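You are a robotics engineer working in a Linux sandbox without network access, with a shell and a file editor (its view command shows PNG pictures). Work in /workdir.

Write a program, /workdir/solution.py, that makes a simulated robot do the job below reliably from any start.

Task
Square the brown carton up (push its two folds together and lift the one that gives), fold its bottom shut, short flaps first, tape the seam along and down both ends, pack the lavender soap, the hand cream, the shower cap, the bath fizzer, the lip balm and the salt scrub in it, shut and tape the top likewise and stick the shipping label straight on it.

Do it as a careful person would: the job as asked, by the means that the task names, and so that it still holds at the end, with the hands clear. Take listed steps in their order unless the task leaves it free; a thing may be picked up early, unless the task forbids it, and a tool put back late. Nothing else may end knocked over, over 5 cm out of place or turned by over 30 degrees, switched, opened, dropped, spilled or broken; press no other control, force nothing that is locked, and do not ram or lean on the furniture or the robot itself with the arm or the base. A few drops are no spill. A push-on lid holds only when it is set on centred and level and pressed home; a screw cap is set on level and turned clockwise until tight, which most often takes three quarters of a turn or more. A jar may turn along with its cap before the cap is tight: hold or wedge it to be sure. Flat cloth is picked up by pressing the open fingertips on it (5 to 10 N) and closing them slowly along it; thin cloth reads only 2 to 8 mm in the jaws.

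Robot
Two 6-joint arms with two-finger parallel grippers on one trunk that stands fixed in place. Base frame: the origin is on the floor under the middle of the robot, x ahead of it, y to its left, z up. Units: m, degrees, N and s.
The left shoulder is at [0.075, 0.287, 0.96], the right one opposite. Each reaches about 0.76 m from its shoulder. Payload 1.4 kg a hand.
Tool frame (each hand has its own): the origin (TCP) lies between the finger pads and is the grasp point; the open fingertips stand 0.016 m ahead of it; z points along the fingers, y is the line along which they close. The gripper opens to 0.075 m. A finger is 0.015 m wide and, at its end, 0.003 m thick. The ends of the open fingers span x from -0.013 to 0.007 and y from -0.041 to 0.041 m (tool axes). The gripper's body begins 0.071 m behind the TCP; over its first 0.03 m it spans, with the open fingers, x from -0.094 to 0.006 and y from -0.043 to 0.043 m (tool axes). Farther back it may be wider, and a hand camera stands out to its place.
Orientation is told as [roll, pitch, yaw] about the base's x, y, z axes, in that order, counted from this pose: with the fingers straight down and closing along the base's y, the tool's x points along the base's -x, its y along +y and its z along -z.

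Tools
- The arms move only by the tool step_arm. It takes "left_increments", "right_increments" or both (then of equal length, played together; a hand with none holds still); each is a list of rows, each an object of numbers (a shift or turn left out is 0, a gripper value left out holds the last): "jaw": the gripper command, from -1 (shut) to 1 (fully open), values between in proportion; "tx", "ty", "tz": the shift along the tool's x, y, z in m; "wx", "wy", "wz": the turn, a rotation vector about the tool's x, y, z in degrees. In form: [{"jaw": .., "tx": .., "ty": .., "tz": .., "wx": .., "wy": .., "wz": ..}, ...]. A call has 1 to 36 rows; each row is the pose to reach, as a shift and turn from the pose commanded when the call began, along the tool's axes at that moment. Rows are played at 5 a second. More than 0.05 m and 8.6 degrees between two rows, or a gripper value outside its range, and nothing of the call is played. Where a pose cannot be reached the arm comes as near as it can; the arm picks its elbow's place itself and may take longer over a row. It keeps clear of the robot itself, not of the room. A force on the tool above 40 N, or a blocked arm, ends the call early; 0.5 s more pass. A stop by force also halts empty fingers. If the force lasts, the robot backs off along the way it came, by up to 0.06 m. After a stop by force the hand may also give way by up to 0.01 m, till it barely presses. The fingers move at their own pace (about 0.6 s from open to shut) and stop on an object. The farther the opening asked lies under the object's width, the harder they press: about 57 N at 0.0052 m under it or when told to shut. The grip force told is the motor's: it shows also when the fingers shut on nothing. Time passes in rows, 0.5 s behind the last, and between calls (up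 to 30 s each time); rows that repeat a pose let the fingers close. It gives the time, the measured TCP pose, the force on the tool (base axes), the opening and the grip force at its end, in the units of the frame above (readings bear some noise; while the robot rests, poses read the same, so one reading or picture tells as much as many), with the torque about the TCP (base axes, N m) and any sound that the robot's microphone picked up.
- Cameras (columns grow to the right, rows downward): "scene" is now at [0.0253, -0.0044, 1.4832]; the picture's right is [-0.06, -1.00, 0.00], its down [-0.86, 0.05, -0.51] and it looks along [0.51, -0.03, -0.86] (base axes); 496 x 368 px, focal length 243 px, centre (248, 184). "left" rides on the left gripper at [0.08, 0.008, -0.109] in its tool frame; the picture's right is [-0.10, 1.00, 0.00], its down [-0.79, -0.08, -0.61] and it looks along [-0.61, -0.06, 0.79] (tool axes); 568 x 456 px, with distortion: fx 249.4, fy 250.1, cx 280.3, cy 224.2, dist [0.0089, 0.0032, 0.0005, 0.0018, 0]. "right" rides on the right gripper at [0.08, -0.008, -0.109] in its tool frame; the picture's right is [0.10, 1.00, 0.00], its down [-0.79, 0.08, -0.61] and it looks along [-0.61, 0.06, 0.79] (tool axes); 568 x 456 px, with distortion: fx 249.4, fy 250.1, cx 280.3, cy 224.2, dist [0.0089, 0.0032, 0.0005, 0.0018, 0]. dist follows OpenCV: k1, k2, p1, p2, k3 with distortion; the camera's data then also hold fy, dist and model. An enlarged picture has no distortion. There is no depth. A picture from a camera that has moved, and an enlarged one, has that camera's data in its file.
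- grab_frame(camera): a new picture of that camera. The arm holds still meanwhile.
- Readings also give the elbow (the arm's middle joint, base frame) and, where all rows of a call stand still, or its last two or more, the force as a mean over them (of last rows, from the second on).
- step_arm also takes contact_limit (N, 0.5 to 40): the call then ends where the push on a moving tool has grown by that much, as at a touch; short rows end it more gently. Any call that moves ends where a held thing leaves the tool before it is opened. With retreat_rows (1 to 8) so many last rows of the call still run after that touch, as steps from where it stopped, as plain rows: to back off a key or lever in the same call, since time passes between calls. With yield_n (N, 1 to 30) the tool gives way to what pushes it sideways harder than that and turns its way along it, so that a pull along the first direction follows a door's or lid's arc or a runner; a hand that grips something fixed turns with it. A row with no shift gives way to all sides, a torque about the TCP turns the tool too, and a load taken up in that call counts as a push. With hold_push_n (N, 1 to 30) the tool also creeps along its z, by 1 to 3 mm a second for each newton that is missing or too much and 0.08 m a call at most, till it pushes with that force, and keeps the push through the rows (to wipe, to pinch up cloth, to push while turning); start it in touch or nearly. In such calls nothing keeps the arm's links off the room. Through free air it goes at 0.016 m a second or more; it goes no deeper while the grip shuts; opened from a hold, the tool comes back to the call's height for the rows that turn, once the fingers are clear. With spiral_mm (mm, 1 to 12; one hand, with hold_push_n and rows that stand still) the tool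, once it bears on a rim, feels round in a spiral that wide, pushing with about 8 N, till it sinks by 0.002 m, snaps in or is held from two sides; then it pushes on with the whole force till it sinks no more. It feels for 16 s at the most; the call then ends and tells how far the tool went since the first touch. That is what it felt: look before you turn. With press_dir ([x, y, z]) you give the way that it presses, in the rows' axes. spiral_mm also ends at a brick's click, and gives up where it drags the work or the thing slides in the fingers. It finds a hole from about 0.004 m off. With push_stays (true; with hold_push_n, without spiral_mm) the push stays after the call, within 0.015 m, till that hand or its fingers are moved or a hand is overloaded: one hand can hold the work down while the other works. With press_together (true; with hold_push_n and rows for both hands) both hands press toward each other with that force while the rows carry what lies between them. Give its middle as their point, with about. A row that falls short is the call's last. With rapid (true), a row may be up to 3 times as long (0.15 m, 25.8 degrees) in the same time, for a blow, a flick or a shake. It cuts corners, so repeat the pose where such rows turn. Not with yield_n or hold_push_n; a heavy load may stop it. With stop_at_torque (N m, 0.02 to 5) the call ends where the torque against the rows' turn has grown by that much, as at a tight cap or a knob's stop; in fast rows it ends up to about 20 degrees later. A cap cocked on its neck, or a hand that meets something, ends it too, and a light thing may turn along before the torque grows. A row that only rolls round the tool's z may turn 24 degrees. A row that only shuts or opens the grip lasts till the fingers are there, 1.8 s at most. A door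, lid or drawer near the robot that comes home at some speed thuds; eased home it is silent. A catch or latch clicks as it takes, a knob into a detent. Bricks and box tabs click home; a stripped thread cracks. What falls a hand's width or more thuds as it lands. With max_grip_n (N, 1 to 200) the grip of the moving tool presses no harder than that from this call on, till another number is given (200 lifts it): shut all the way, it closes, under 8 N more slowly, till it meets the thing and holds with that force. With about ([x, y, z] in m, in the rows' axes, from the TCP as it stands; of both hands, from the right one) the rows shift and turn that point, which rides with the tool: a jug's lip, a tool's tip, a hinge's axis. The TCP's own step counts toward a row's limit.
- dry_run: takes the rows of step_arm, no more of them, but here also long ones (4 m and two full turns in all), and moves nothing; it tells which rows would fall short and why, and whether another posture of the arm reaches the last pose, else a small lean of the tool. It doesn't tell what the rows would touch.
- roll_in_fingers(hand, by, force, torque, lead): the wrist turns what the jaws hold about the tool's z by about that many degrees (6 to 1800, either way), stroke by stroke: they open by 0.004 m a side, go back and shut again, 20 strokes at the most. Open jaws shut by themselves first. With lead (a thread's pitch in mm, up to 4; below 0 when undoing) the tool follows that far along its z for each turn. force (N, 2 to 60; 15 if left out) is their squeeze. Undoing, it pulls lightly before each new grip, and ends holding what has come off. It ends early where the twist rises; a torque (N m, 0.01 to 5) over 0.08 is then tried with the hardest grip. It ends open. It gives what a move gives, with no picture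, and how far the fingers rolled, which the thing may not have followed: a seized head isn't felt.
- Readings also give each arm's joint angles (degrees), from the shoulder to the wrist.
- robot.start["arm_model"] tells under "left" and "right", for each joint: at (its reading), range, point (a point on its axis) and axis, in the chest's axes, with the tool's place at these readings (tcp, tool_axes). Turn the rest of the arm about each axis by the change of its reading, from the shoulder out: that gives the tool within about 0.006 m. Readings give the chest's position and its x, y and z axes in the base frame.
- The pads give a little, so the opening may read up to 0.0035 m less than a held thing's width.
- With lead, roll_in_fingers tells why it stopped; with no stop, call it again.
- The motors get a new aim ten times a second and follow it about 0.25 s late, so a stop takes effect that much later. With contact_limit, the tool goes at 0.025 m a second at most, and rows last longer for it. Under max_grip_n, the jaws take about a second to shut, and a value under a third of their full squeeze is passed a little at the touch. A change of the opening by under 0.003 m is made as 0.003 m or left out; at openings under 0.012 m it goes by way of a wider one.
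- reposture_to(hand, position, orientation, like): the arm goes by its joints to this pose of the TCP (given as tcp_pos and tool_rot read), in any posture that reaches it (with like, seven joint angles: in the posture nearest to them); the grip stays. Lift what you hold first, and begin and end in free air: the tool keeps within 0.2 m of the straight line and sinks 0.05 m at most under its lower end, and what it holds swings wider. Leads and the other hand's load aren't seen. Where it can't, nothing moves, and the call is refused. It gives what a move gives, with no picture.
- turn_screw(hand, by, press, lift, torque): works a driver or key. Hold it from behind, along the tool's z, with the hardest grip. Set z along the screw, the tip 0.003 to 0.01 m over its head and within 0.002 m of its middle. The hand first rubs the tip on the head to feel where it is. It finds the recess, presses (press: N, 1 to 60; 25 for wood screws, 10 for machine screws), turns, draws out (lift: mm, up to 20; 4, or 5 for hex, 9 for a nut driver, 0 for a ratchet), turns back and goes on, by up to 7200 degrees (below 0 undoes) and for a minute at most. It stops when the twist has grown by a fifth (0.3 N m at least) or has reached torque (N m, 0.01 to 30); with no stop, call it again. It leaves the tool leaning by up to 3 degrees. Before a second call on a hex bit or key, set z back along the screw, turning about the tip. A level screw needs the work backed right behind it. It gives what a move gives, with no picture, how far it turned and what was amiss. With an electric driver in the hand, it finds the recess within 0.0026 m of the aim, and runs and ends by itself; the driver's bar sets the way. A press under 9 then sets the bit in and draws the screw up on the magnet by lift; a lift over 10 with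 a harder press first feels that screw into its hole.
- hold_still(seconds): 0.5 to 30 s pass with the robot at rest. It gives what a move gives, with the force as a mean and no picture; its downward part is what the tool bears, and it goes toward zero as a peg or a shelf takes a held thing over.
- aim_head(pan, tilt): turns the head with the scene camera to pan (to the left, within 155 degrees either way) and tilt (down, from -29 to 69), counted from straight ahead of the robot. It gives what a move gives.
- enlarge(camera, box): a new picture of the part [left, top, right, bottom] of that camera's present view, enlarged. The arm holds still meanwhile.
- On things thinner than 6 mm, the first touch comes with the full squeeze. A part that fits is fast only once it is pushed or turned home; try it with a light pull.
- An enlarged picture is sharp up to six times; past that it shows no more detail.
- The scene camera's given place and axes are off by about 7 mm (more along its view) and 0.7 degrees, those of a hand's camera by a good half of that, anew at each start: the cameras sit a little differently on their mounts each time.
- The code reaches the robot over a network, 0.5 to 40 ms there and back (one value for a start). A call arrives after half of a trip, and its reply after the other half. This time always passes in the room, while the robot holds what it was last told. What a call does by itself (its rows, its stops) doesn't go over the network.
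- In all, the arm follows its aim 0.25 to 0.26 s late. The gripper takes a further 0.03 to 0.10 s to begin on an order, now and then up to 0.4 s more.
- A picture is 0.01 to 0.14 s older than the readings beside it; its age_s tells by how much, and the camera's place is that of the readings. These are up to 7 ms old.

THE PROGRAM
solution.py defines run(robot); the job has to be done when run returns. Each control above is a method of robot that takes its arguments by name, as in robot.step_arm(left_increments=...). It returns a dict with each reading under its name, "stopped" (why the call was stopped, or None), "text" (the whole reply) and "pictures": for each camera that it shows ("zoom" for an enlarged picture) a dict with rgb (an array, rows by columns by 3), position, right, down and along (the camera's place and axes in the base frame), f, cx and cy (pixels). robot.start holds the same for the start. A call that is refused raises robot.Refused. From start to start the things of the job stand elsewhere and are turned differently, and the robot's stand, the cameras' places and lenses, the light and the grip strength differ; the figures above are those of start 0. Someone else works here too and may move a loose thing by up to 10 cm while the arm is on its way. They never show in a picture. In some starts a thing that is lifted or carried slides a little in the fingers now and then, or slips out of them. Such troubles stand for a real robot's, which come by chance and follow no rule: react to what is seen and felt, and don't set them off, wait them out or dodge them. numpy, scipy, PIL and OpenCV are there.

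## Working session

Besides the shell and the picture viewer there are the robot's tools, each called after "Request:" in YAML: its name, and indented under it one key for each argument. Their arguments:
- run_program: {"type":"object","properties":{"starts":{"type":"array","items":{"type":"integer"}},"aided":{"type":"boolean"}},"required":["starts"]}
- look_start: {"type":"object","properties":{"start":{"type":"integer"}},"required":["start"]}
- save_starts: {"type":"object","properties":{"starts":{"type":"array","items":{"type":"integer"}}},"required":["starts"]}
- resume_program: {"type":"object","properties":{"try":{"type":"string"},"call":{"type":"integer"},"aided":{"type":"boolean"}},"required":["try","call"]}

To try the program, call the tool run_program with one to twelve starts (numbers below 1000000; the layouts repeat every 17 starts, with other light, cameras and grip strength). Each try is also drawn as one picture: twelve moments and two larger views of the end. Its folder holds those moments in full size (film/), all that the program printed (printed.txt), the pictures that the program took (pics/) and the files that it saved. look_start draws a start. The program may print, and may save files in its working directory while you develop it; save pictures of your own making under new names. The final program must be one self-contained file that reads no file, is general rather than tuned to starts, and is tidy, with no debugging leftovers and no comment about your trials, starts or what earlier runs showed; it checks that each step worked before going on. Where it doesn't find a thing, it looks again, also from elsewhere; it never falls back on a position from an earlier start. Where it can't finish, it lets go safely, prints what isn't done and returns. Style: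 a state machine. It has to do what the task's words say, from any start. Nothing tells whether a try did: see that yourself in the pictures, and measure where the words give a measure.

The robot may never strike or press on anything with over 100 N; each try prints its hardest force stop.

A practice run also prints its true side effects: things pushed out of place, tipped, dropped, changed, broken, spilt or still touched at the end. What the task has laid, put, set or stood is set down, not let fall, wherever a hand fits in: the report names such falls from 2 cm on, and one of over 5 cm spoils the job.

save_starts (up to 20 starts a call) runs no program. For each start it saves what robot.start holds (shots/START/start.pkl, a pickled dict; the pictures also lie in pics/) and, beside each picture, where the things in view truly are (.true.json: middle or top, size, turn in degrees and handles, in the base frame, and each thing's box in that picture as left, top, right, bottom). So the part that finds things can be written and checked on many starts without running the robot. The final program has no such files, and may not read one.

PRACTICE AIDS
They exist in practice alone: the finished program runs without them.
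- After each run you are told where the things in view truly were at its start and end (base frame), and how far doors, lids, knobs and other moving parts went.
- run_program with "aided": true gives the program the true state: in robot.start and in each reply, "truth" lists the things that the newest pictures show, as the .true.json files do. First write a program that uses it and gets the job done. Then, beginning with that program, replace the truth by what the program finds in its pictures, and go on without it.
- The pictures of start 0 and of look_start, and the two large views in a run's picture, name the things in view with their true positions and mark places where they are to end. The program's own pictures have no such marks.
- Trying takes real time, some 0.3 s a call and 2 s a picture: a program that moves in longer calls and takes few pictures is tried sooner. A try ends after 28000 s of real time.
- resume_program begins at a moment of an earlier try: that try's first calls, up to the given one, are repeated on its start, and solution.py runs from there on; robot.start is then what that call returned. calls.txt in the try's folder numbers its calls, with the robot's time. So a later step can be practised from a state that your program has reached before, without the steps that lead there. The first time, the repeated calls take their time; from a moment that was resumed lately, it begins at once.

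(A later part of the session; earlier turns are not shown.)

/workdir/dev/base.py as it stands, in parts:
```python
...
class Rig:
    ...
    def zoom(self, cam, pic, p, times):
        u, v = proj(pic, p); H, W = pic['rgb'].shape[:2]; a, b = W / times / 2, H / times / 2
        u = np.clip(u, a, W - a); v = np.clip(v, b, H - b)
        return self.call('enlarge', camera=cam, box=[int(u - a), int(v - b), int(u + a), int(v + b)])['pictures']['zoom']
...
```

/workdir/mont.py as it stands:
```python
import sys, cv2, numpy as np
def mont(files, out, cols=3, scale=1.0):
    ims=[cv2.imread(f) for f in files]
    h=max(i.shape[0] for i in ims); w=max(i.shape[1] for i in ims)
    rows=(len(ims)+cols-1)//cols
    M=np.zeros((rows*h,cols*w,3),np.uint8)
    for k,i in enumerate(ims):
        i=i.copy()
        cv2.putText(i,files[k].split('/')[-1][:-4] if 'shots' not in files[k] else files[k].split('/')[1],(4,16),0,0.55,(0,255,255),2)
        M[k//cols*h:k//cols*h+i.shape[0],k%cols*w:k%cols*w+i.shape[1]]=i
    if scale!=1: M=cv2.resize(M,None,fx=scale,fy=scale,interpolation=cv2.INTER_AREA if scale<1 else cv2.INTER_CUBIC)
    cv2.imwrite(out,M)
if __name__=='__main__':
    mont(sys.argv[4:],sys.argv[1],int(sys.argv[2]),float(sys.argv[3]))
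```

View /workdir/pics/m.png

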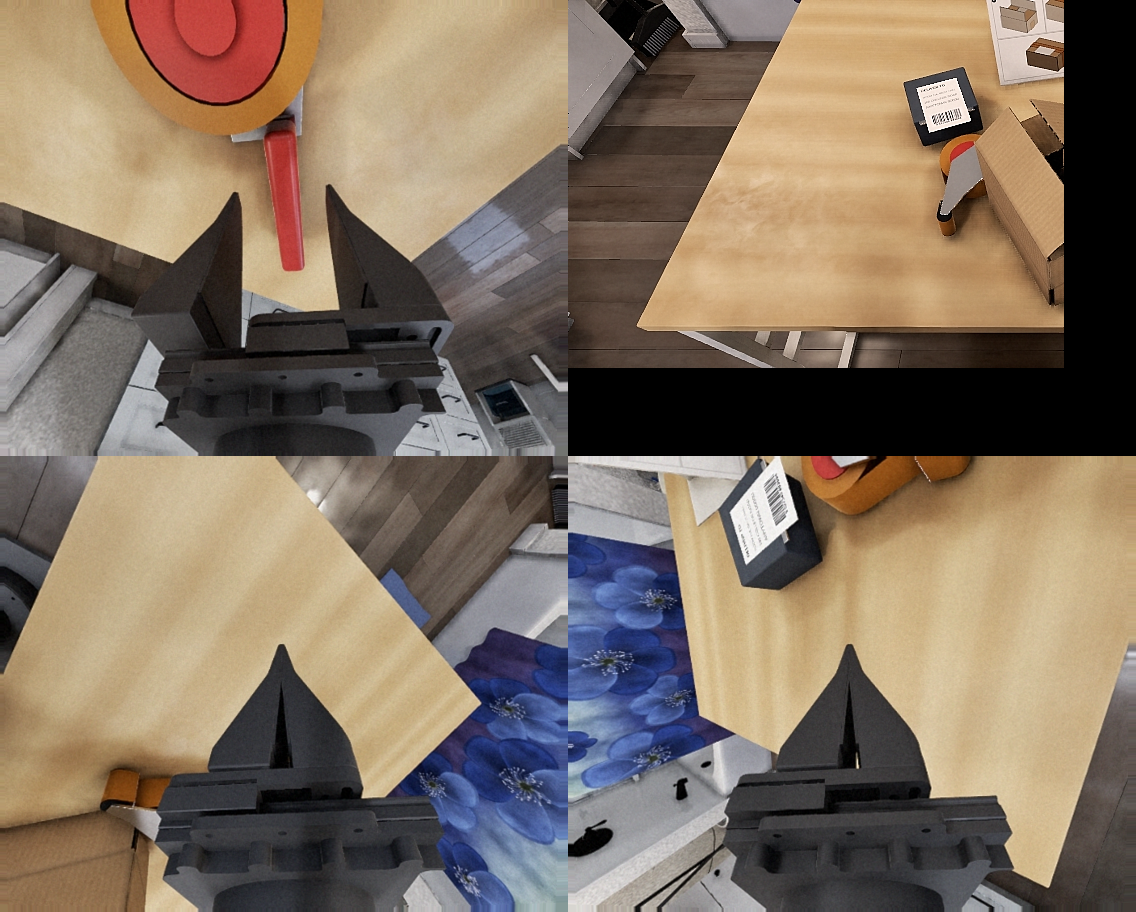

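```bash
cd /workdir; for s in 5 10; do echo "#### $s"; cat runs/075_start$s/printed.txt; awk '/^== /{f=($2=="tape")} f' runs/075_start$s/log.txt | grep -v "choose\|trace" | sed 's/| r \[.*\] e/| r e/; s/np.float64//g' | cut -c1-170 | awk '/see tape gun/{p=1} /== tape/{p=0; print} p' | grep -v "rip$" | head -130; done
```

```text
#### 5
Trouble with taping the seam: the tape does not hold the seam shut
Trouble with packing: the lavender soap has moved
The job is done.
== tape call 292 t 371 cpu 55
      [312] see tape gun: 522 360 -55 r0.86 n173 | true 523 360 -55
[315] gun l [-181   33  -19] e[-1  1  0] 0d F[-1 -4 -1] w22
[321] ('hover', ((-0.1435), 0.1295, 0)) l [-144    0  128] e[-1  0 -2] 0d F[-1 -2 -1] w22 | r e[-2  3  1] 1d F[  0   0 -15] w66
[322] [-0.126  0.13   0.   ] l [-126   -1  129] e[ 0 -1  0] 1d F[ 3 -1 -1] w22 | r e[-2  3  1] 1d F[  0   0 -15] w66
[323] [-0.126  0.13   0.   ] l [-126   -1  130] e[-1 -1  0] 1d F[ 3  1 -1] w22 | r e[-2  3  1] 1d F[  0   1 -14] w66
[324] [-0.126  0.13   0.   ] l [-127   -1  129] e[-1 -1  0] 1d F[ 5  0 -2] w22 | r e[-2  3  1] 1d F[ -1   0 -15] w66
      [325] snap 440 24 34 88 90 90 nan 90
[326] [-0.126  0.145  0.   ] l [-127   -7  151] e[ 0 -7  6] 2d F[2 0 2] w22 | r e[-2  3  1] 1d F[  0   0 -16] w66
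[327] [-0.126  0.158  0.   ] l [-127   -4  160] e[ 0 -4  2] 1d F[ 4 -1  2] w22 | r e[-2  3  1] 1d F[  0  -1 -14] w66
[328] [-0.126  0.17   0.   ] l [-126   -1  171] e[ 0 -1  1] 1d F[4 1 2] w22 | r e[-2  3  1] 1d F[  0   0 -14] w66
[333] ('hover', (-0.092, 0.1915, 0)) l [-92  -4 196] e[ 1 -4  5] 1d F[ 0  0 -2] w22 | r e[-2  3  1] 1d F[  0  -1 -15] w66
[334] [-0.09  0.19  0.  ] l [-90  -4 197] e[ 1 -4  7] 2d F[ 1  1 -6] w22 | r e[-2  3  1] 1d F[  0   0 -15] w66
[335] [-0.09  0.19  0.  ] l [-91  -3 198] e[ 0 -3  7] 1d F[ 1 -2 -2] w22 | r e[-2  3  1] 1d F[ -1   0 -14] w66
[336] [-0.09  0.19  0.  ] l [-91  -2 199] e[ 1 -2  8] 0d F[ 1 -1 -3] w22 | r e[-2  3  1] 1d F[  0   0 -15] w66
[337] [-0.076  0.192  0.   ] l [-82   0 199] e[-5  0  0] 1d F[ 1  0 -6] w22 | r e[-2  3  1] 1d F[  0   0 -15] w66
      [338] snap 440 24 34 88 90 90 90 90
[344] [-0.04   0.192  8.   ] l [-33   1 199] e[ 8  1 -1] 1d F[ 2 -3 -5] w22 | r e[1 4 3] 2d F[ -1   0 -14] w0
[345] [-0.01   0.192 19.   ] l [-29   4 198] e[-18   4  -2] 3d F[ 3 -4 -7] w22 | r e[ 7 -3  3] 2d F[ -3   2 -14] w0
[350] ('hover', array([-0.01  ,  0.1935, 19.    ])) l [-23   5 197] e[-11   5  -5] 3d F[ 3 -2 -1] w22 | r e[ 9 -6  3] 3d F[ -3   2 -13] w0
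[351] [ 0.02   0.192 30.   ] l [ 58 -11 198] e[ 39 -11  -2] 8d F[ 2 -2 -3] w22 | r e[ 6 -2  3] 2d F[  0   1 -15] w0
[355] ('hover', array([ 0.02  ,  0.1935, 30.    ])) l [ 21  -1 202] e[ 2 -1  1] 1d F[ 0 -1  2] w22 | r e[ 4 -1  3] 2d F[ -1  -1 -16] w0
[356] [ 0.05   0.192 42.   ] l [ 55  -1 197] e[ 6 -1 -2] 2d F[ 3 -2 -5] w22 | r e[ 4 -1  3] 2d F[ -1   0 -14] w0
[357] [ 0.075  0.192 52.   ] l [ 78   0 196] e[ 4  0 -3] 1d F[ 4 -2 -5] w22 | r e[4 0 3] 2d F[ -1   1 -15] w0
[358] [ 0.098  0.192 62.   ] l [ 97  -1 195] e[ 0 -1 -5] 1d F[ 4 -2 -7] w22 | r e[4 0 3] 2d F[ -2   0 -13] w0
[359] [ 0.106  0.192 62.   ] l [107   0 194] e[ 2  0 -6] 0d F[ 5 -3 -1] w22 | r e[4 0 3] 2d F[  0   0 -14] w0
[364] ('hover', ((0.1295), 0.15999999999999998, 62)) l [138  -2 162] e[10 -2 -6] 3d F[-4  0  1] w22 | r e[3 0 3] 2d F[  0   0 -15] w0
[365] [ 0.126  0.16  62.   ] l [137  -4 160] e[12 -4 -8] 3d F[-11   4   2] w22 | r e[3 0 3] 2d F[  0   0 -14] w0
[366] [ 0.126  0.16  62.   ] l [136   0 164] e[12  0 -4] 1d F[ 2 -1  0] w22 | r e[3 0 3] 2d F[ -1   0 -14] w0
[367] [ 0.126  0.16  62.   ] l [136  -1 161] e[11 -1 -7] 1d F[-5  0 -1] w22 | r e[3 1 3] 2d F[ -1   0 -15] w0
[368] [ 0.126  0.146 62.   ] l [135   0 155] e[-1  0  1] 1d F[ 0 -3  0] w22 | r e[3 1 3] 2d F[  0   0 -14] w0
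[369] [ 0.126  0.134 62.   ] l [136  -2 143] e[ 0 -2  0] 1d F[-3 -2 -1] w22 | r e[3 1 3] 2d F[ -1   0 -14] w0
[370] [ 0.126  0.134 62.   ] l [136  -1 142] e[ 0 -1  0] 0d F[ 0 -2 -2] w22 | r e[3 1 3] 1d F[ -1   0 -15] w0
      [371] snap 448 16 30 91 90 53 90 90
[372] [ 0.128  0.134 50.   ] l [129   3 141] e[-9  3 -2] 2d F[-9  2  1] w22 | r e[3 1 3] 1d F[  0   1 -15] w0
   call 373 | heard: snap
[373] [ 0.13   0.134 40.   ] l [127   5 142] e[-14   5  -1] 2d F[-7  3  0] w22 | r e[2 1 3] 1d F[ -1   0 -15] w0
[377] ('hover', ((0.1655), 0.22599999999999998, 35)) l [177   0 233] e[ 2  0 -1] 0d F[-4  3 -1] w22 | r e[2 1 3] 1d F[  0   0 -16] w0
      [388] see carton: 444 17 31 92 90 90 90 90 r0.65 n345 | true 442 17 32 92 89 53 89 nan
   tape [0.84 0.92 0.93 0.93 1.07 1.02 1.   1.09 0.82 0.88 0.8  0.89 0.96 1.  ] [0.65 0.65 0.61 0.61 0.41 0.44 0.28 0.36 0.47 0.56 0.53 0.62 1.04 1.  ]
TROUBLE tape the tape does not hold the seam shut
[389]  l [299 330 984] e[-1  0  0] 0d F[0 0 2] w47 | r e[-1  0  0] 0d F[-1  0  0] w0
      [392] see label feeder: 635 306 12 r0.86 n205 | true 637 308 12
      [393] see carton: 445 17 31 91 91 56 88 54 r0.76 n382 | true 440 16 32 90 nan nan nan nan
      [394] see tray: 444 -287 72 r0.85 n165 
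      [395] see leaflet: 791 217 -9 r0.86 n215 
      [396] see lavender soap: 512 -362 -106 r0.93 n115 | true 514 -363 75
      [397] see hand cream: 437 -321 69 r0.93 n124 | true 438 -322 69
      [398] see salt scrub: 542 -261 0 r0.82 n67 | true 544 -262 72
      [399] see shower cap: 350 -314 74 r0.91 n97 | true 351 -314 75
      [400] see bath fizzer: 387 -205 -22 r0.86 n89 | true 387 -205 69
      [401] see lip balm: 470 -224 0 r0.75 n57 | true 470 -224 72
      [402] see tape gun: 530 347 -54 r0.86 n276 
== tape call 402 t 505 cpu 64
      [420] see tape gun: 529 348 -55 r0.88 n178 | true 530 349 -54
[423] gun l [-180   31  -19] e[ 0 -1  0] 0d F[ 1 -4 -2] w22
[428] ('hover', ((-0.1435), 0.1295, 0)) l [-144    0  129] e[-1  0  0] 0d F[-1 -1 -2] w22 | r e[-1  1  0] 1d F[  1   1 -14] w66
[429] [-0.126  0.13   0.   ] l [-128   -1  129] e[-2 -1  0] 1d F[ 4 -2  0] w22 | r e[-1  1  0] 1d F[  1   1 -14] w66
[430] [-0.126  0.13   0.   ] l [-129   -1  129] e[-3 -1  0] 1d F[ 3  1 -1] w22 | r e[-1  1  0] 1d F[  1   0 -15] w66
[431] [-0.126  0.13   0.   ] l [-129    0  129] e[-4  0  0] 0d F[ 3  1 -1] w22 | r e[-1  1  0] 1d F[  0   0 -14] w66
      [432] snap 447 11 34 90 90 90 nan 90
[433] [-0.126  0.145  0.   ] l [-128   -5  149] e[ 1 -5  4] 1d F[3 0 3] w22 | r e[-1  1  0] 1d F[  0   0 -15] w66
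[434] [-0.126  0.158  0.   ] l [-128   -3  160] e[ 1 -3  2] 1d F[3 0 4] w22 | r e[-1  1  0] 1d F[  0   0 -14] w66
[435] [-0.126  0.17   0.   ] l [-128   -2  171] e[ 2 -2  1] 0d F[3 1 3] w22 | r e[-1  1  0] 1d F[  0   0 -16] w66
[440] ('hover', (-0.092, 0.1915, 0)) l [-95  -3 195] e[ 0 -3  4] 1d F[ 0 -1  0] w22 | r e[-1  1  0] 1d F[  0   0 -15] w66
[441] [-0.09  0.19  0.  ] l [-93  -4 195] e[ 1 -4  4] 1d F[ 1 -1 -5] w22 | r e[-1  0  0] 1d F[  0  -1 -16] w66
[442] [-0.09  0.19  0.  ] l [-93  -4 195] e[ 1 -4  5] 1d F[ 0 -2 -3] w22 | r e[-1  1  0] 1d F[  0   0 -14] w66
[443] [-0.09  0.19  0.  ] l [-93  -2 196] e[ 1 -2  5] 0d F[ 0  2 -4] w22 | r e[-1  1  0] 1d F[ -1  -1 -14] w66
[444] [-0.076  0.192  0.   ] l [-84  -2 196] e[-5 -2  0] 1d F[ 2 -2 -6] w22 | r e[-1  0  0] 1d F[  1   0 -14] w66
      [445] snap 447 11 34 90 90 90 90 90
[451] [-0.04   0.192  8.   ] l [-35  -1 195] e[ 9 -1 -1] 2d F[ 2 -1 -5] w22 | r e[1 2 3] 2d F[ -1   0 -15] w0
[452] [-0.01   0.192 19.   ] l [-13   2 194] e[ 1  2 -2] 0d F[ 2 -3 -5] w22 | r e[1 2 3] 1d F[  0   0 -13] w0
[453] [ 0.02   0.192 30.   ] l [ 15   2 194] e[-1  2 -3] 1d F[ 2 -2 -5] w22 | r e[1 2 3] 1d F[  0   0 -15] w0
[454] [ 0.05   0.192 42.   ] l [ 40   3 192] e[-7  3 -4] 2d F[ 3 -2 -7] w22 | r e[1 2 3] 1d F[  0   0 -14] w0
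[455] [ 0.075  0.192 52.   ] l [ 73   1 192] e[ 2  1 -5] 0d F[ 4 -3 -7] w22 | r e[1 2 3] 1d F[ -1   0 -14] w0
[456] [ 0.098  0.192 62.   ] l [ 94   1 191] e[-1  1 -5] 0d F[ 5 -3 -5] w22 | r e[1 2 3] 1d F[ -1   1 -14] w0
[457] [ 0.106  0.192 62.   ] l [105   0 191] e[ 2  0 -6] 1d F[ 6 -4 -2] w22 | r e[1 2 3] 1d F[  0   0 -14] w0
[461] ('hover', ((0.1295), 0.15999999999999998, 62)) l [126   1 164] e[ 1  1 -1] 0d F[ 2 -1  1] w22 | r e[0 2 3] 1d F[  0   0 -14] w0
[462] [ 0.126  0.16  62.   ] l [125   0 163] e[ 4  0 -2] 1d F[-8  3  1] w22 | r e[0 2 3] 1d F[  0   0 -15] w0
[463] [ 0.126  0.16  62.   ] l [127   1 166] e[5 1 1] 1d F[ 2 -1  0] w22 | r e[0 2 3] 1d F[  0   0 -15] w0
[464] [ 0.126  0.16  62.   ] l [126   0 167] e[4 0 2] 1d F[ 1 -2  0] w22 | r e[0 2 3] 1d F[ -1   0 -14] w0
[465] [ 0.126  0.146 62.   ] l [125   1 154] e[0 1 3] 0d F[-4  1 -1] w22 | r e[0 2 3] 1d F[  0  -1 -15] w0
[466] [ 0.126  0.134 62.   ] l [125   1 141] e[-1  1  1] 0d F[-1  0 -1] w22 | r e[0 2 3] 1d F[ -2   0 -15] w0
[467] [ 0.126  0.134 62.   ] l [125   1 137] e[ 0  1 -3] 0d F[-4  1 -1] w22 | r e[0 2 3] 1d F[  0  -1 -15] w0
      [468] snap 447 11 34 90 90 90 90 90
[469] [ 0.128  0.134 50.   ] l [125   1 136] e[-3  1 -3] 0d F[-8  3  1] w22 | r e[0 2 3] 1d F[  0  -1 -15] w0
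[470] [ 0.13   0.134 40.   ] l [128   0 140] e[-3  0  0] 0d F[-4  2  0] w22 | r e[0 2 3] 1d F[ -1  -1 -16] w0
[471] [ 0.134  0.134 33.   ] l [133   1 139] e[-1  1 -1] 0d F[-5  3  0] w22 | r e[0 2 3] 1d F[  0   0 -14] w0
[472] [ 0.138  0.134 26.   ] l [141  -1 142] e[ 3 -1  2] 1d F[-4  3  1] w22 | r e[0 2 3] 1d F[  1  -1 -15] w0
[473] ('hover', ((0.1655), 0.22599999999999998, 35)) l [165   0 234] e[-1  0  2] 1d F[ 4 -3  1] w22 | r e[0 2 3] 1d F[  0  -1 -15] w0
   call 474 | heard: snap
[477] ('hover', ((0.1255), 0.266, 15)) l [125   1 269] e[ 0  1 -3] 0d F[0 0 2] w22 | r e[0 2 3] 1d F[ -1   0 -14] w0
      [489] see carton: 450 11 34 88 90 90 90 90 r0.61 n346 | true 447 11 34 90 nan 90 90 nan
   tape [0.53 0.51 0.49 0.47 0.44 0.44 0.44 0.43 0.43 0.43 0.43 0.43 0.43 0.45] [1.05 1.04 1.03 1.02 1.01 1.04 1.04 1.04 1.03 1.02 1.05 1.07 1.17 1.17]
== tape call 822 t 1080 cpu 124
      [839] see tape gun: 525 346 -54 r0.88 n178 | true 525 347 -54
[846] gun l [-180   32  -19] e[0 0 0] 0d F[-1  0  0] w22
[851] ('hover', ((-0.1435), 0.05630000000000001, 0)) l [-143    2   54] e[ 0  2 -3] 1d F[ 1 -1  1] w22 | r e[-2  0  0] 1d F[  0   0 -16] w66
[852] [-0.126  0.056  0.   ] l [-124   -1   57] e[ 2 -1  1] 1d F[1 2 2] w22 | r e[-2  1  0] 1d F[  1   0 -14] w66
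[853] [-0.126  0.056  0.   ] l [-125   -1   58] e[ 1 -1  2] 1d F[5 2 0] w22 | r e[-2  0  0] 1d F[  1   0 -15] w66
[854] [-0.126  0.056  0.   ] l [-125   -2   58] e[ 1 -2  2] 0d F[3 1 1] w22 | r e[-2  0  0] 1d F[  0   0 -15] w66
      [855] snap 423 9 36 90 90 90 90 90
[856] [-0.126  0.072  0.   ] l [-125   -5   77] e[ 0 -5  6] 1d F[3 0 3] w22 | r e[-2  0  0] 1d F[  0   0 -15] w66
[857] [-0.126  0.085  0.   ] l [-125   -3   87] e[ 0 -3  2] 1d F[ 4 -2  2] w22 | r e[-2  0  0] 1d F[  1   1 -15] w66
[858] [-0.126  0.097  0.   ] l [-124   -1   98] e[ 1 -1  1] 1d F[3 0 3] w22 | r e[-2  0  0] 1d F[  0  -1 -15] w66
[859] ('hover', (-0.092, 0.1183, 0)) l [-93  -1 119] e[-1 -1  0] 0d F[0 3 1] w22 | r e[-2  0  0] 1d F[ -1   0 -16] w66
[860] [-0.09   0.117  0.   ] l [-91  -1 118] e[-1 -1  1] 0d F[ 1  0 -3] w22 | r e[-2  0  0] 1d F[ -1   0 -14] w66
[861] [-0.09   0.117  0.   ] l [-90  -1 119] e[-1 -1  2] 0d F[-1  0 -1] w22 | r e[-2  0  0] 1d F[  0  -1 -16] w66
[862] [-0.09   0.117  0.   ] l [-91  -2 119] e[-1 -2  2] 1d F[ 0  0 -5] w22 | r e[-2  0  0] 1d F[  0   0 -15] w66
[863] [-0.076  0.118  0.   ] l [-79  -2 119] e[-4 -2 -1] 1d F[ 1 -2 -5] w22 | r e[-2  0  0] 1d F[  0  -1 -16] w66
      [864] snap 423 9 36 90 90 90 90 90
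[870] [-0.04   0.118  8.   ] l [-32   1 119] e[ 8  1 -2] 2d F[ 2 -2 -6] w22 | r e[1 4 3] 2d F[  0   1 -15] w0
[871] [-0.01   0.118 19.   ] l [ -4   2 118] e[ 6  2 -2] 1d F[ 1 -2 -4] w22 | r e[1 4 3] 2d F[ -1   1 -15] w0
[872] [ 0.02   0.118 30.   ] l [ 20   3 117] e[-1  3 -3] 0d F[ 2 -2 -6] w22 | r e[1 4 3] 2d F[ -1   1 -14] w0
[873] [ 0.05   0.118 42.   ] l [ 47   3 117] e[-3  3 -4] 1d F[ 4 -3 -7] w22 | r e[1 4 3] 2d F[  0   0 -15] w0
[874] [ 0.075  0.118 52.   ] l [ 77  -1 116] e[ 1 -1 -4] 1d F[ 4 -2 -6] w22 | r e[1 4 3] 2d F[  0  -1 -14] w0
[875] [ 0.098  0.118 62.   ] l [ 97   0 116] e[-1  0 -4] 0d F[ 3 -1 -8] w22 | r e[1 4 3] 2d F[  0   0 -14] w0
[876] [ 0.106  0.118 62.   ] l [107   0 118] e[ 1  0 -2] 0d F[ 3 -2 -1] w22 | r e[1 4 3] 2d F[ -1   0 -14] w0
[878] ('hover', ((0.1295), 0.0868, 62)) l [130   1  89] e[-1  1  0] 0d F[ 4 -3 -1] w22 | r e[1 4 3] 2d F[  0   0 -15] w0
[879] [ 0.126  0.087 62.   ] l [126   2  87] e[-1  2 -2] 0d F[-4  1  0] w22 | r e[1 4 3] 2d F[ -1   0 -15] w0
[880] [ 0.126  0.087 62.   ] l [126   1  89] e[0 1 0] 0d F[-5  2  2] w22 | r e[1 4 3] 2d F[  0   0 -14] w0
[881] [ 0.126  0.087 62.   ] l [126   0  87] e[ 0  0 -2] 0d F[ 2 -2 -1] w22 | r e[1 4 3] 2d F[ -1   0 -14] w0
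[882] [ 0.126  0.073 62.   ] l [126   0  73] e[ 0  0 -1] 0d F[ 0 -2 -2] w22 | r e[1 4 3] 2d F[ -1  -1 -15] w0
[883] [ 0.126  0.061 62.   ] l [126  -2  63] e[ 0 -2 -1] 0d F[-3 -1 -1] w22 | r e[1 4 3] 2d F[ -1   0 -14] w0
[884] [ 0.126  0.061 62.   ] l [126  -2  63] e[ 1 -2 -1] 0d F[-1 -2 -2] w22 | r e[1 4 3] 2d F[ -1   0 -15] w0
      [885] snap 423 9 36 90 90 90 90 90
[886] [ 0.128  0.061 50.   ] l [127   0  62] e[-1  0 -1] 1d F[-9  2  1] w22 | r e[1 4 3] 2d F[  0   0 -15] w0
   call 887 | heard: snap
[887] [ 0.13   0.061 40.   ] l [126   4  62] e[-5  4 -1] 1d F[-5  2  2] w22 | r e[1 4 3] 2d F[  0   0 -15] w0
[889] ('hover', ((0.1655), 0.1528, 35)) l [167   0 154] e[ 1  0 -1] 0d F[0 0 1] w22 | r e[0 4 3] 2d F[  1   0 -15] w0
#### 10
The job is done.
== tape call 295 t 385 cpu 57
      [315] see tape gun: 490 308 -56 r0.86 n177 | true 493 307 -55
[319] gun l [-180   32  -18] e[0 0 1] 0d F[-1 -4 -1] w22
[324] ('hover', ((-0.1435), 0.1295, 0)) l [-144    2  128] e[ 0  2 -2] 1d F[-1 -1  0] w22 | r e[-2  3  0] 1d F[  0   0 -15] w65
[325] [-0.126  0.13   0.   ] l [-125   -1  129] e[ 1 -1  0] 1d F[ 2 -2  0] w22 | r e[-2  3  0] 1d F[ -1   0 -15] w65
[326] [-0.126  0.13   0.   ] l [-126    0  130] e[0 0 0] 1d F[4 1 0] w22 | r e[-2  3  0] 1d F[  0  -1 -15] w65
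[327] [-0.126  0.13   0.   ] l [-126    0  130] e[-1  0  0] 1d F[ 3 -1  1] w22 | r e[-2  3  0] 1d F[  1   0 -15] w65
      [328] snap 407 24 31 88 90 90 nan 90
[329] [-0.126  0.145  0.   ] l [-126   -4  149] e[ 1 -4  4] 1d F[3 0 3] w22 | r e[-2  3  0] 1d F[ -1   1 -16] w65
[330] [-0.126  0.158  0.   ] l [-126   -2  159] e[ 1 -2  1] 1d F[4 1 3] w22 | r e[-2  3  0] 1d F[ -1  -1 -16] w65
[331] [-0.126  0.17   0.   ] l [-125   -1  173] e[ 1 -1  3] 0d F[1 0 3] w22 | r e[-2  3  0] 1d F[  0   0 -15] w65
[336] ('hover', (-0.092, 0.1915, 0)) l [-92  -3 195] e[ 1 -3  4] 1d F[-1  2 -2] w22 | r e[-2  3  0] 1d F[  0   0 -15] w65
[337] [-0.09  0.19  0.  ] l [-90  -4 196] e[ 1 -4  5] 1d F[ 1  2 -5] w22 | r e[-2  3  0] 1d F[  0   0 -16] w65
[338] [-0.09  0.19  0.  ] l [-91  -3 196] e[ 0 -3  5] 1d F[ 0  1 -1] w22 | r e[-2  3  0] 1d F[  0   0 -15] w65
[339] [-0.09  0.19  0.  ] l [-91  -2 196] e[ 0 -2  6] 1d F[ 0  1 -3] w22 | r e[-2  3  0] 1d F[  0   0 -15] w65
[340] [-0.076  0.192  0.   ] l [-82  -2 196] e[-5 -2 -1] 1d F[ 2 -2 -5] w22 | r e[-2  3  0] 1d F[  0   0 -16] w65
      [341] snap 407 24 31 88 90 90 90 90
[347] [-0.04   0.192  8.   ] l [-30   0 195] e[11  0 -2] 2d F[ 2 -2 -5] w22 | r e[1 5 2] 2d F[  0   1 -15] w0
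[348] [-0.01   0.192 19.   ] l [-10   2 195] e[ 1  2 -3] 1d F[ 2 -2 -4] w22 | r e[1 5 2] 2d F[  0   0 -16] w0
[349] [ 0.02   0.192 30.   ] l [ 15   0 194] e[-4  0 -4] 1d F[ 1  0 -6] w22 | r e[1 5 2] 2d F[ -1   0 -14] w0
[350] [ 0.05   0.192 42.   ] l [ 47   3 192] e[-2  3 -5] 1d F[ 4 -3 -7] w22 | r e[0 5 2] 1d F[  0   0 -16] w0
[351] [ 0.075  0.192 52.   ] l [ 73   1 192] e[-1  1 -5] 1d F[ 3 -2 -4] w22 | r e[0 5 2] 1d F[ -1   0 -15] w0
[352] [ 0.098  0.192 62.   ] l [ 96   3 192] e[-1  3 -6] 0d F[ 4 -2 -6] w22 | r e[0 5 2] 2d F[  0   1 -16] w0
[353] [ 0.106  0.192 62.   ] l [106   1 190] e[ 1  1 -7] 0d F[ 3 -2 -3] w22 | r e[0 5 2] 2d F[  0   0 -15] w0
[354] ('hover', ((0.1295), 0.15999999999999998, 62)) l [128  -1 165] e[-1 -1 -1] 1d F[ 3 -2 -1] w22 | r e[0 5 2] 2d F[  0   1 -16] w0
[355] [ 0.126  0.16  62.   ] l [128  -1 162] e[ 3 -1 -4] 1d F[-7  2  0] w22 | r e[0 5 2] 2d F[  0   1 -15] w0
[356] [ 0.126  0.16  62.   ] l [127   1 164] e[ 3  1 -2] 0d F[0 0 2] w22 | r e[0 5 2] 1d F[ -1  -1 -15] w0
[357] [ 0.126  0.16  62.   ] l [127   0 165] e[ 3  0 -1] 0d F[-3  1  1] w22 | r e[0 5 2] 1d F[  0   0 -16] w0
[358] [ 0.126  0.146 62.   ] l [127   0 151] e[ 0  0 -1] 1d F[ 1 -2 -1] w22 | r e[0 5 2] 1d F[ -1   1 -14] w0
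[359] [ 0.126  0.134 62.   ] l [128  -2 140] e[ 1 -2 -1] 1d F[ 0 -3 -2] w22 | r e[0 5 2] 1d F[  0   0 -14] w0
[360] [ 0.126  0.134 62.   ] l [128  -2 140] e[ 1 -2  0] 1d F[-5  0 -1] w22 | r e[0 5 2] 1d F[  0   0 -15] w0
      [361] snap 407 23 31 88 90 90 90 90
[362] [ 0.128  0.134 50.   ] l [126   3 138] e[-3  3 -3] 1d F[-8  3  1] w22 | r e[0 5 2] 1d F[  0   1 -14] w0
[363] [ 0.13   0.134 40.   ] l [126   3 139] e[-6  3 -2] 1d F[-6  2  1] w22 | r e[0 5 2] 1d F[  0   1 -16] w0
[364] [ 0.134  0.134 33.   ] l [129   2 141] e[-6  2  1] 1d F[-5  2  0] w22 | r e[0 5 2] 1d F[  0   0 -14] w0
[365] [ 0.138  0.134 26.   ] l [132   0 142] e[-7  0  2] 1d F[-3  2  1] w22 | r e[0 5 2] 1d F[  0   0 -14] w0
   call 366 | heard: snap
[366] ('hover', ((0.1655), 0.22599999999999998, 35)) l [167   0 230] e[ 0  0 -2] 1d F[ 5 -3  1] w22 | r e[0 5 2] 1d F[  0  -1 -15] w0
      [377] see carton: 412 22 31 86 90 90 90 90 r0.60 n346 | true 407 23 31 88 90 90 90 nan
   tape [0.47 0.47 0.45 0.45 0.44 0.44 0.44 0.43 0.43 0.43 0.42 0.43 0.39 0.41] [1.05 1.04 1.01 1.03 1.05 1.06 1.03 1.04 1.05 1.02 1.05 1.05 1.09 1.1 ]
== tape call 704 t 944 cpu 119
      [725] see tape gun: 488 304 -56 r0.88 n171 | true 490 304 -56
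[729] gun l [-180   31  -19] e[ 0 -1  0] 0d F[ 0 -1  0] w22
[734] ('hover', ((-0.1435), 0.05630000000000001, 0)) l [-142    0   54] e[ 2  0 -2] 0d F[-1 -2 -2] w22 | r e[-2  3 -1] 2d F[  0   0 -15] w66
[735] [-0.126  0.056  0.   ] l [-126    1   51] e[ 0  1 -5] 1d F[ 3  0 -1] w22 | r e[-2  3 -1] 2d F[  0   0 -15] w66
[736] [-0.126  0.056  0.   ] l [-127    0   55] e[-1  0 -1] 0d F[3 1 1] w22 | r e[-2  3 -1] 2d F[  1   0 -14] w66
[737] [-0.126  0.056  0.   ] l [-127   -1   55] e[-2 -1 -1] 1d F[ 2 -2 -1] w22 | r e[-2  3 -1] 2d F[  0   0 -15] w66
      [738] snap 407 18 35 90 90 90 90 90
[739] [-0.126  0.072  0.   ] l [-127   -3   71] e[ 1 -3  0] 1d F[3 1 4] w22 | r e[-2  3 -1] 2d F[  0   0 -16] w66
[740] [-0.126  0.085  0.   ] l [-127   -3   86] e[ 1 -3  1] 1d F[3 2 3] w22 | r e[-2  3 -1] 2d F[  0  -1 -15] w66
[741] [-0.126  0.097  0.   ] l [-126    0   99] e[2 0 3] 0d F[2 0 3] w22 | r e[-2  3 -1] 2d F[  1  -1 -15] w66
[746] ('hover', (-0.092, 0.1183, 0)) l [-93  -2 121] e[ 1 -2  3] 1d F[ 0  1 -3] w22 | r e[-2  3 -1] 2d F[  1   0 -16] w66
[747] [-0.09   0.117  0.   ] l [-92  -1 122] e[ 0 -1  5] 0d F[ 1  1 -5] w22 | r e[-2  3 -1] 2d F[  0   0 -15] w66
[748] [-0.09   0.117  0.   ] l [-92  -1 122] e[ 0 -1  4] 1d F[ 1  1 -4] w22 | r e[-2  3 -1] 2d F[  0   1 -15] w66
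[749] [-0.09   0.117  0.   ] l [-92  -1 122] e[ 0 -1  4] 0d F[ 0  0 -2] w22 | r e[-2  3 -1] 2d F[  1  -1 -16] w66
[750] [-0.076  0.118  0.   ] l [-82   1 122] e[-4  1 -1] 1d F[ 2  0 -8] w22 | r e[-2  3 -1] 2d F[  1   1 -15] w66
      [751] snap 407 18 35 90 90 90 90 90
[757] [-0.04   0.118  8.   ] l [-30   4 120] e[12  4 -2] 3d F[ 1 -2 -4] w22 | r e[-1  3  3] 1d F[  1  -1 -13] w0
[758] [-0.01   0.118 19.   ] l [-10   2 120] e[ 2  2 -3] 0d F[ 2 -1 -5] w22 | r e[-1  3  3] 1d F[  1   0 -15] w0
[759] [ 0.02   0.118 30.   ] l [ 16   2 119] e[-2  2 -4] 1d F[ 3 -2 -8] w22 | r e[-1  3  3] 1d F[  2  -1 -14] w0
[760] [ 0.05   0.118 42.   ] l [ 47  -1 118] e[-1 -1 -5] 0d F[ 3 -2 -6] w22 | r e[-1  3  3] 1d F[  1   0 -14] w0
[761] [ 0.075  0.118 52.   ] l [ 74  -1 117] e[ 1 -1 -6] 0d F[ 3 -2 -6] w22 | r e[-1  3  3] 1d F[  0   0 -14] w0
[762] [ 0.098  0.118 62.   ] l [ 97  -1 117] e[ 1 -1 -6] 1d F[ 2 -1 -4] w22 | r e[-1  3  3] 1d F[  1   0 -14] w0
[763] [ 0.106  0.118 62.   ] l [105   0 116] e[ 1  0 -7] 1d F[ 4 -2 -3] w22 | r e[-1  3  3] 1d F[ -1   1 -14] w0
[764] ('hover', ((0.1295), 0.0868, 62)) l [126   2  92] e[-1  2  1] 1d F[ 3 -2 -2] w22 | r e[-1  3  3] 1d F[  1  -1 -13] w0
[765] [ 0.126  0.087 62.   ] l [125   2  90] e[ 1  2 -1] 1d F[-5  2  1] w22 | r e[-1  3  3] 1d F[  0  -1 -15] w0
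[766] [ 0.126  0.087 62.   ] l [124   1  92] e[0 1 1] 0d F[-2  0 -1] w22 | r e[-1  3  3] 1d F[  1   0 -14] w0
[767] [ 0.126  0.087 62.   ] l [124   0  92] e[0 0 1] 0d F[ 1 -2 -1] w22 | r e[-1  3  3] 1d F[ -1   0 -15] w0
[768] [ 0.126  0.073 62.   ] l [125   1  78] e[1 1 1] 1d F[ 1 -2 -2] w22 | r e[-1  3  3] 1d F[  1   0 -14] w0
[769] [ 0.126  0.061 62.   ] l [124   0  68] e[0 0 2] 1d F[-4  0 -2] w22 | r e[-1  3  3] 1d F[  1  -1 -14] w0
[770] [ 0.126  0.061 62.   ] l [124   0  66] e[0 0 0] 1d F[-1 -1 -1] w22 | r e[-1  3  3] 1d F[  0   1 -15] w0
      [771] snap 407 18 35 90 90 90 90 90
[772] [ 0.128  0.061 50.   ] l [124   0  63] e[-2  0 -3] 1d F[-8  1  0] w22 | r e[-1  3  3] 1d F[  1   0 -16] w0
   call 773 | heard: snap
[773] [ 0.13   0.061 40.   ] l [123   4  66] e[-6  4  0] 1d F[-6  1  1] w22 | r e[-1  3  3] 1d F[  0   0 -15] w0
[776] ('hover', ((0.1655), 0.1528, 35)) l [161   1 157] e[-3  1  0] 1d F[-4  1  0] w22 | r e[-1  3  3] 1d F[  0   0 -14] w0
      [787] see carton: 409 18 35 90 90 90 90 90 r0.51 n271 | true 407 18 35 90 90 90 90 90
      [788] see carton: 408 17 36 90 90 90 90 90 r0.49 n526 | true 407 18 35 90 90 90 90 90
   tape [0.5  0.49 0.47 0.46 0.44 0.44 0.44 0.43 0.43 0.44 0.42 0.43 0.51 0.54] [1.06 1.06 1.03 1.03 1.06 1.04 1.06 1.05 1.05 1.05 1.05 1.04 1.3  1.22]
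```

```bash
cd /workdir; cat > /tmp/pics.py <<'E'
import sys,glob,re
def pics_of(run):
    calls=[l.split() for l in open(f'/workdir/runs/{run}/calls.txt') if l[0].isdigit()]
    ns=[int(c[0]) for c in calls if c[3] in('enlarge','grab_frame')]
    return ns
if __name__=='__main__':
    run=sys.argv[1]
    calls=[l.split() for l in open(f'/workdir/runs/{run}/calls.txt') if l[0].isdigit()]
    z=[int(c[0]) for c in calls if c[3]=='enlarge']
    fs=sorted(glob.glob(f'/workdir/runs/{run}/pics/*zoom.png'),key=lambda f:int(f.split('/')[-1].split('_')[0]))
    m=dict(zip(z[::-1],fs[::-1]))
    print(' '.join(m[int(a)] for a in sys.argv[2:]))
E
cp /tmp/pics.py dev/pics.py; python3 mont.py pics/m.png 3 1 $(python3 dev/pics.py 075_start5 325 338 371 432 445 468)
```

```text
(no output)
```

View /workdir/pics/m.png

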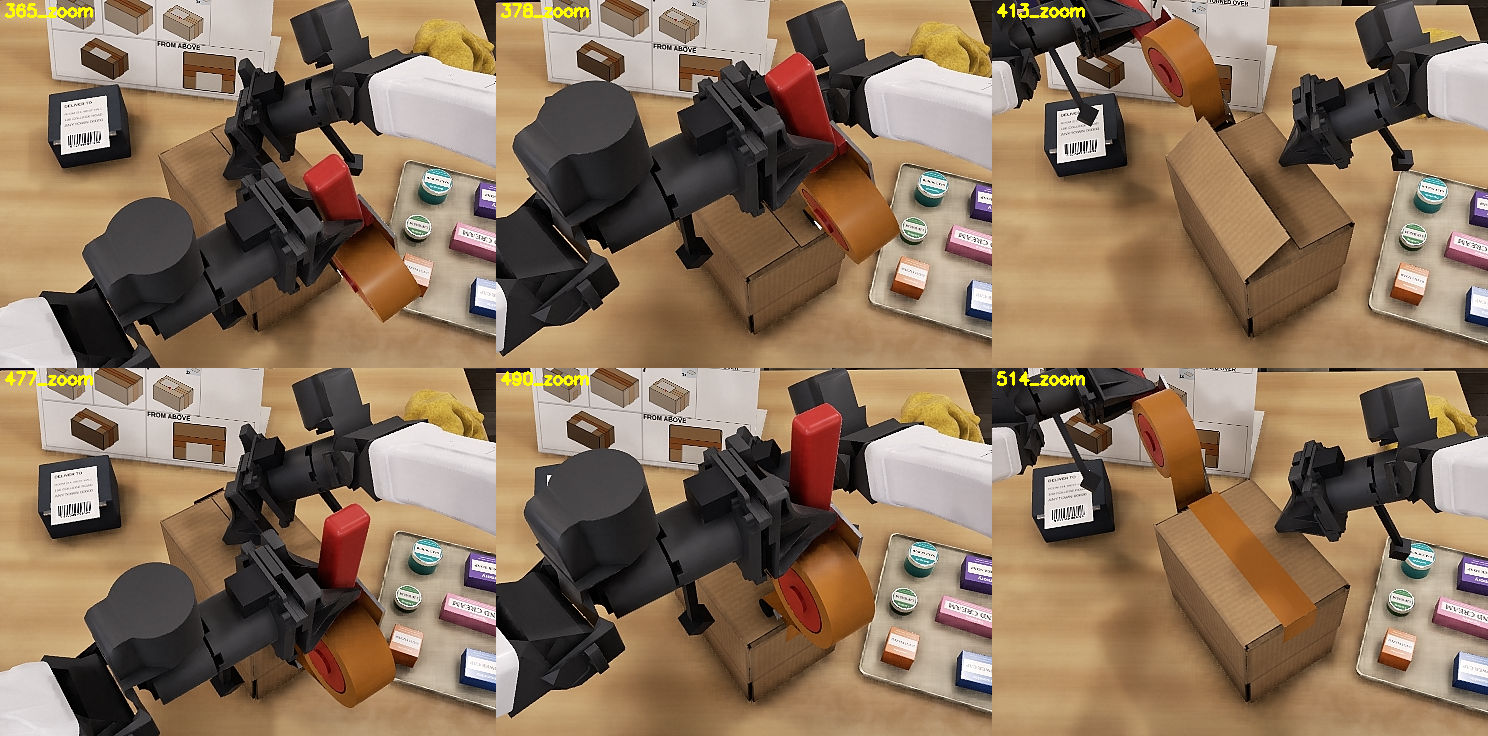

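```bash
cd /workdir; grep -n "^==\|heard: snap\|heard:.*snap" runs/075_start11/log.txt | cut -c1-100 | tr '\n' ';'; echo; awk '/^== /{f=($2=="tape")} f' runs/075_start11/log.txt | sed 's/| r \[.*//; s/np.float64//g' | cut -c1-150 | grep -A13 "\[ 0.126  0.061 62\|\[ 0.126  0.134 62" | grep -v choose; grep -n "snap \|see carton" runs/075_start11/log.txt | awk -F'[][]' '$2>395 && $2<480' | cut -c1-90
```

```text
1:== calibrate call 2 t 1 cpu 0;5:== survey call 45 t 62 cpu 9;29:== lay_out call 68 t 62 cpu 24;37:== lay_out call 81 t 105 cpu 26;39:== square call 81 t 105 cpu 26;68:== square call 124 t 141 cpu 31;93:== overbend call 163 t 187 cpu 35;101:== stand call 184 t 213 cpu 36;111:== ready_gun call 204 t 238 cpu 38;114:== near_flap call 216 t 255 cpu 39;134:== far_flap call 252 t 304 cpu 48;154:== right_flap call 287 t 347 cpu 57;165:== left_flap call 313 t 390 cpu 61;173:== tape call 335 t 418 cpu 65;221:   call 393 | heard: snap, rip;228:   call 399 | heard: snap;232:== tip_over call 412 t 532 cpu 68;263:== set_upright call 452 t 597 cpu 77;273:== pack call 470 t 620 cpu 80;285:== pack call 496 t 653 cpu 84;298:== pack call 522 t 685 cpu 88;310:== pack call 544 t 713 cpu 91;322:== pack call 569 t 744 cpu 95;335:== pack call 594 t 775 cpu 99;348:== near_flap call 618 t 807 cpu 104;368:== far_flap call 652 t 848 cpu 111;387:== right_flap call 683 t 885 cpu 116;398:== left_flap call 708 t 926 cpu 119;406:== tape call 726 t 950 cpu 122;461:   call 796 | heard: snap;465:== label call 806 t 1068 cpu 126;481:== tidy call 851 t 1122 cpu 129;
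[392] [ 0.126  0.134 62.   ] l [128   0 137] e[ 0  0 -3] 0d F[ 1 -2 -1] w22 
   call 393 | heard: snap, rip
[393] [ 0.126  0.134 62.   ] l [128   0 137] e[ 0  0 -3] 0d F[-5  0  0] w22 
      [394] snap 407 24 29 89 90 90 90 90
[395] [ 0.128  0.134 50.   ] l [127   2 140] e[-2  2  0] 1d F[-7  2 -1] w22 
[396] [ 0.13   0.134 40.   ] l [125   3 140] e[-7  3  0] 1d F[-5  2  0] w22 
[397] [ 0.134  0.134 33.   ] l [128   1 139] e[-8  1 -1] 1d F[-2  1  0] w22 
[398] [ 0.138  0.134 26.   ] l [131   2 140] e[-9  2  1] 1d F[-4  2  1] w22 
   call 399 | heard: snap
[400] ('hover', ((0.1655), 0.22599999999999998, 35)) l [168  -1 230] e[ 1 -1 -1] 0d F[ 4 -2  2] w22 
      [411] see carton: 410 26 29 87 90 90 90 90 r0.59 n347 | true 407 24 29 89 90 90 90 nan
   tape [0.47 0.45 0.45 0.45 0.45 0.41 0.44 0.44 0.44 0.45 0.44 0.44 0.41 0.4 ] [1.03 1.01 1.   1.03 1.04 1.03 1.05 1.04 1.03 1.03 1.03 1.05 1.12 1.13
== tape call 726 t 950 cpu 122
   trace left 0.0 43/42 44/40 45/37 45/33 45/29 45/24 45/19
[731] shut l [-49  19 111] e[ 1 -2  2] 0d F[-1  2 -7] w0 
--
[783] [ 0.126  0.061 62.   ] l [126   2  62] e[ 0  2 -2] 1d F[-2  0 -1] w22 
[784] [ 0.126  0.061 62.   ] l [126   0  61] e[ 0  0 -3] 0d F[-5  1  0] w22 
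      [785] snap 410 12 33 89 90 90 90 90
[786] [ 0.128  0.061 50.   ] l [125   1  63] e[-3  1  0] 1d F[-6  2  2] w22 
[787] [ 0.13   0.061 40.   ] l [125   2  64] e[-6  2  1] 1d F[-4  2  2] w22 
[788] [ 0.134  0.061 33.   ] l [130   1  63] e[-5  1  0] 0d F[-1  1  2] w22 
[789] [ 0.138  0.061 26.   ] l [130   0  62] e[-8  0 -2] 1d F[-5  1  1] w22 
[791] ('hover', ((0.1655), 0.1528, 35)) l [166   0 157] e[0 0 3] 1d F[ 2 -1  1] w22 
[793] ('hover', ((0.1255), 0.1928, 15)) l [123   1 194] e[-3  1  0] 1d F[-3  3 -1] w22 
   call 796 | heard: snap
      [804] see carton: 412 14 33 90 90 90 90 90 r0.51 n271 | true 410 12 33 89 90 90 90 90
      [805] see carton: 412 15 33 90 90 90 90 90 r0.52 n542 | true 410 12 33 89 90 90 90 90
   tape [0.51 0.49 0.47 0.45 0.46 0.44 0.45 0.43 0.45 0.44 0.43 0.43 0.5  0.5 ] [1.04 1.04 1.03 1.03 1.03 1.03 1.04 1.04 1.03 1.03 1.05 1.03 1.23 1.17
230:      [411] see carton: 410 26 29 87 90 90 90 90 r0.59 n347 | true 407 24 29 89 90 90 
235:      [415] see carton: 410 26 29 89 90 90 90 90 r0.51 n353 | true 407 24 29 89 nan 90
236:      [416] see carton: 410 26 29 88 90 90 90 90 r0.50 n704 | true 407 24 29 89 nan 90
239:      [421] snap 419 19 24 89 nan 90 90 90
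242:      [427] see carton: 442 31 18 82 90 90 90 90 r0.42 n359 (88) (96) | true 444 17 11
243:      [428] see carton: 446 18 11 87 90 90 90 90 r0.52 n640 (236) (236) | true 444 17 
246:      [431] see carton: 447 18 11 87 90 90 90 90 r0.50 n320 | true 444 17 11 89 90 90 
247:      [432] see carton: 447 19 11 87 90 90 90 90 r0.48 n642 | true 444 17 11 89 90 90 
250:      [437] snap 
256:      [443] snap 
262:      [452] see carton: 450 14 10 87 90 90 90 90 r0.59 n426 (186) (39) 
266:      [454] see carton: 453 15 10 87 90 90 90 90 r0.65 n188 
268:      [460] snap 
270:      [465] snap 364 8 28 90 1 1 nan 0
272:      [470] see carton: 365 7 28 90 -5 2 2 -0 r0.71 n456 (253) (29) | true 364 5 28 90
278:      [477] see carton: 366 7 28 90 -4 2 2 -0 r0.71 n456 | true 364 5 28 90 -4 1 nan 0
281:      [479] see carton: 366 7 28 90 -4 2 1 -0 r0.68 n334 | true 364 5 28 90 -4 1 0 0
```

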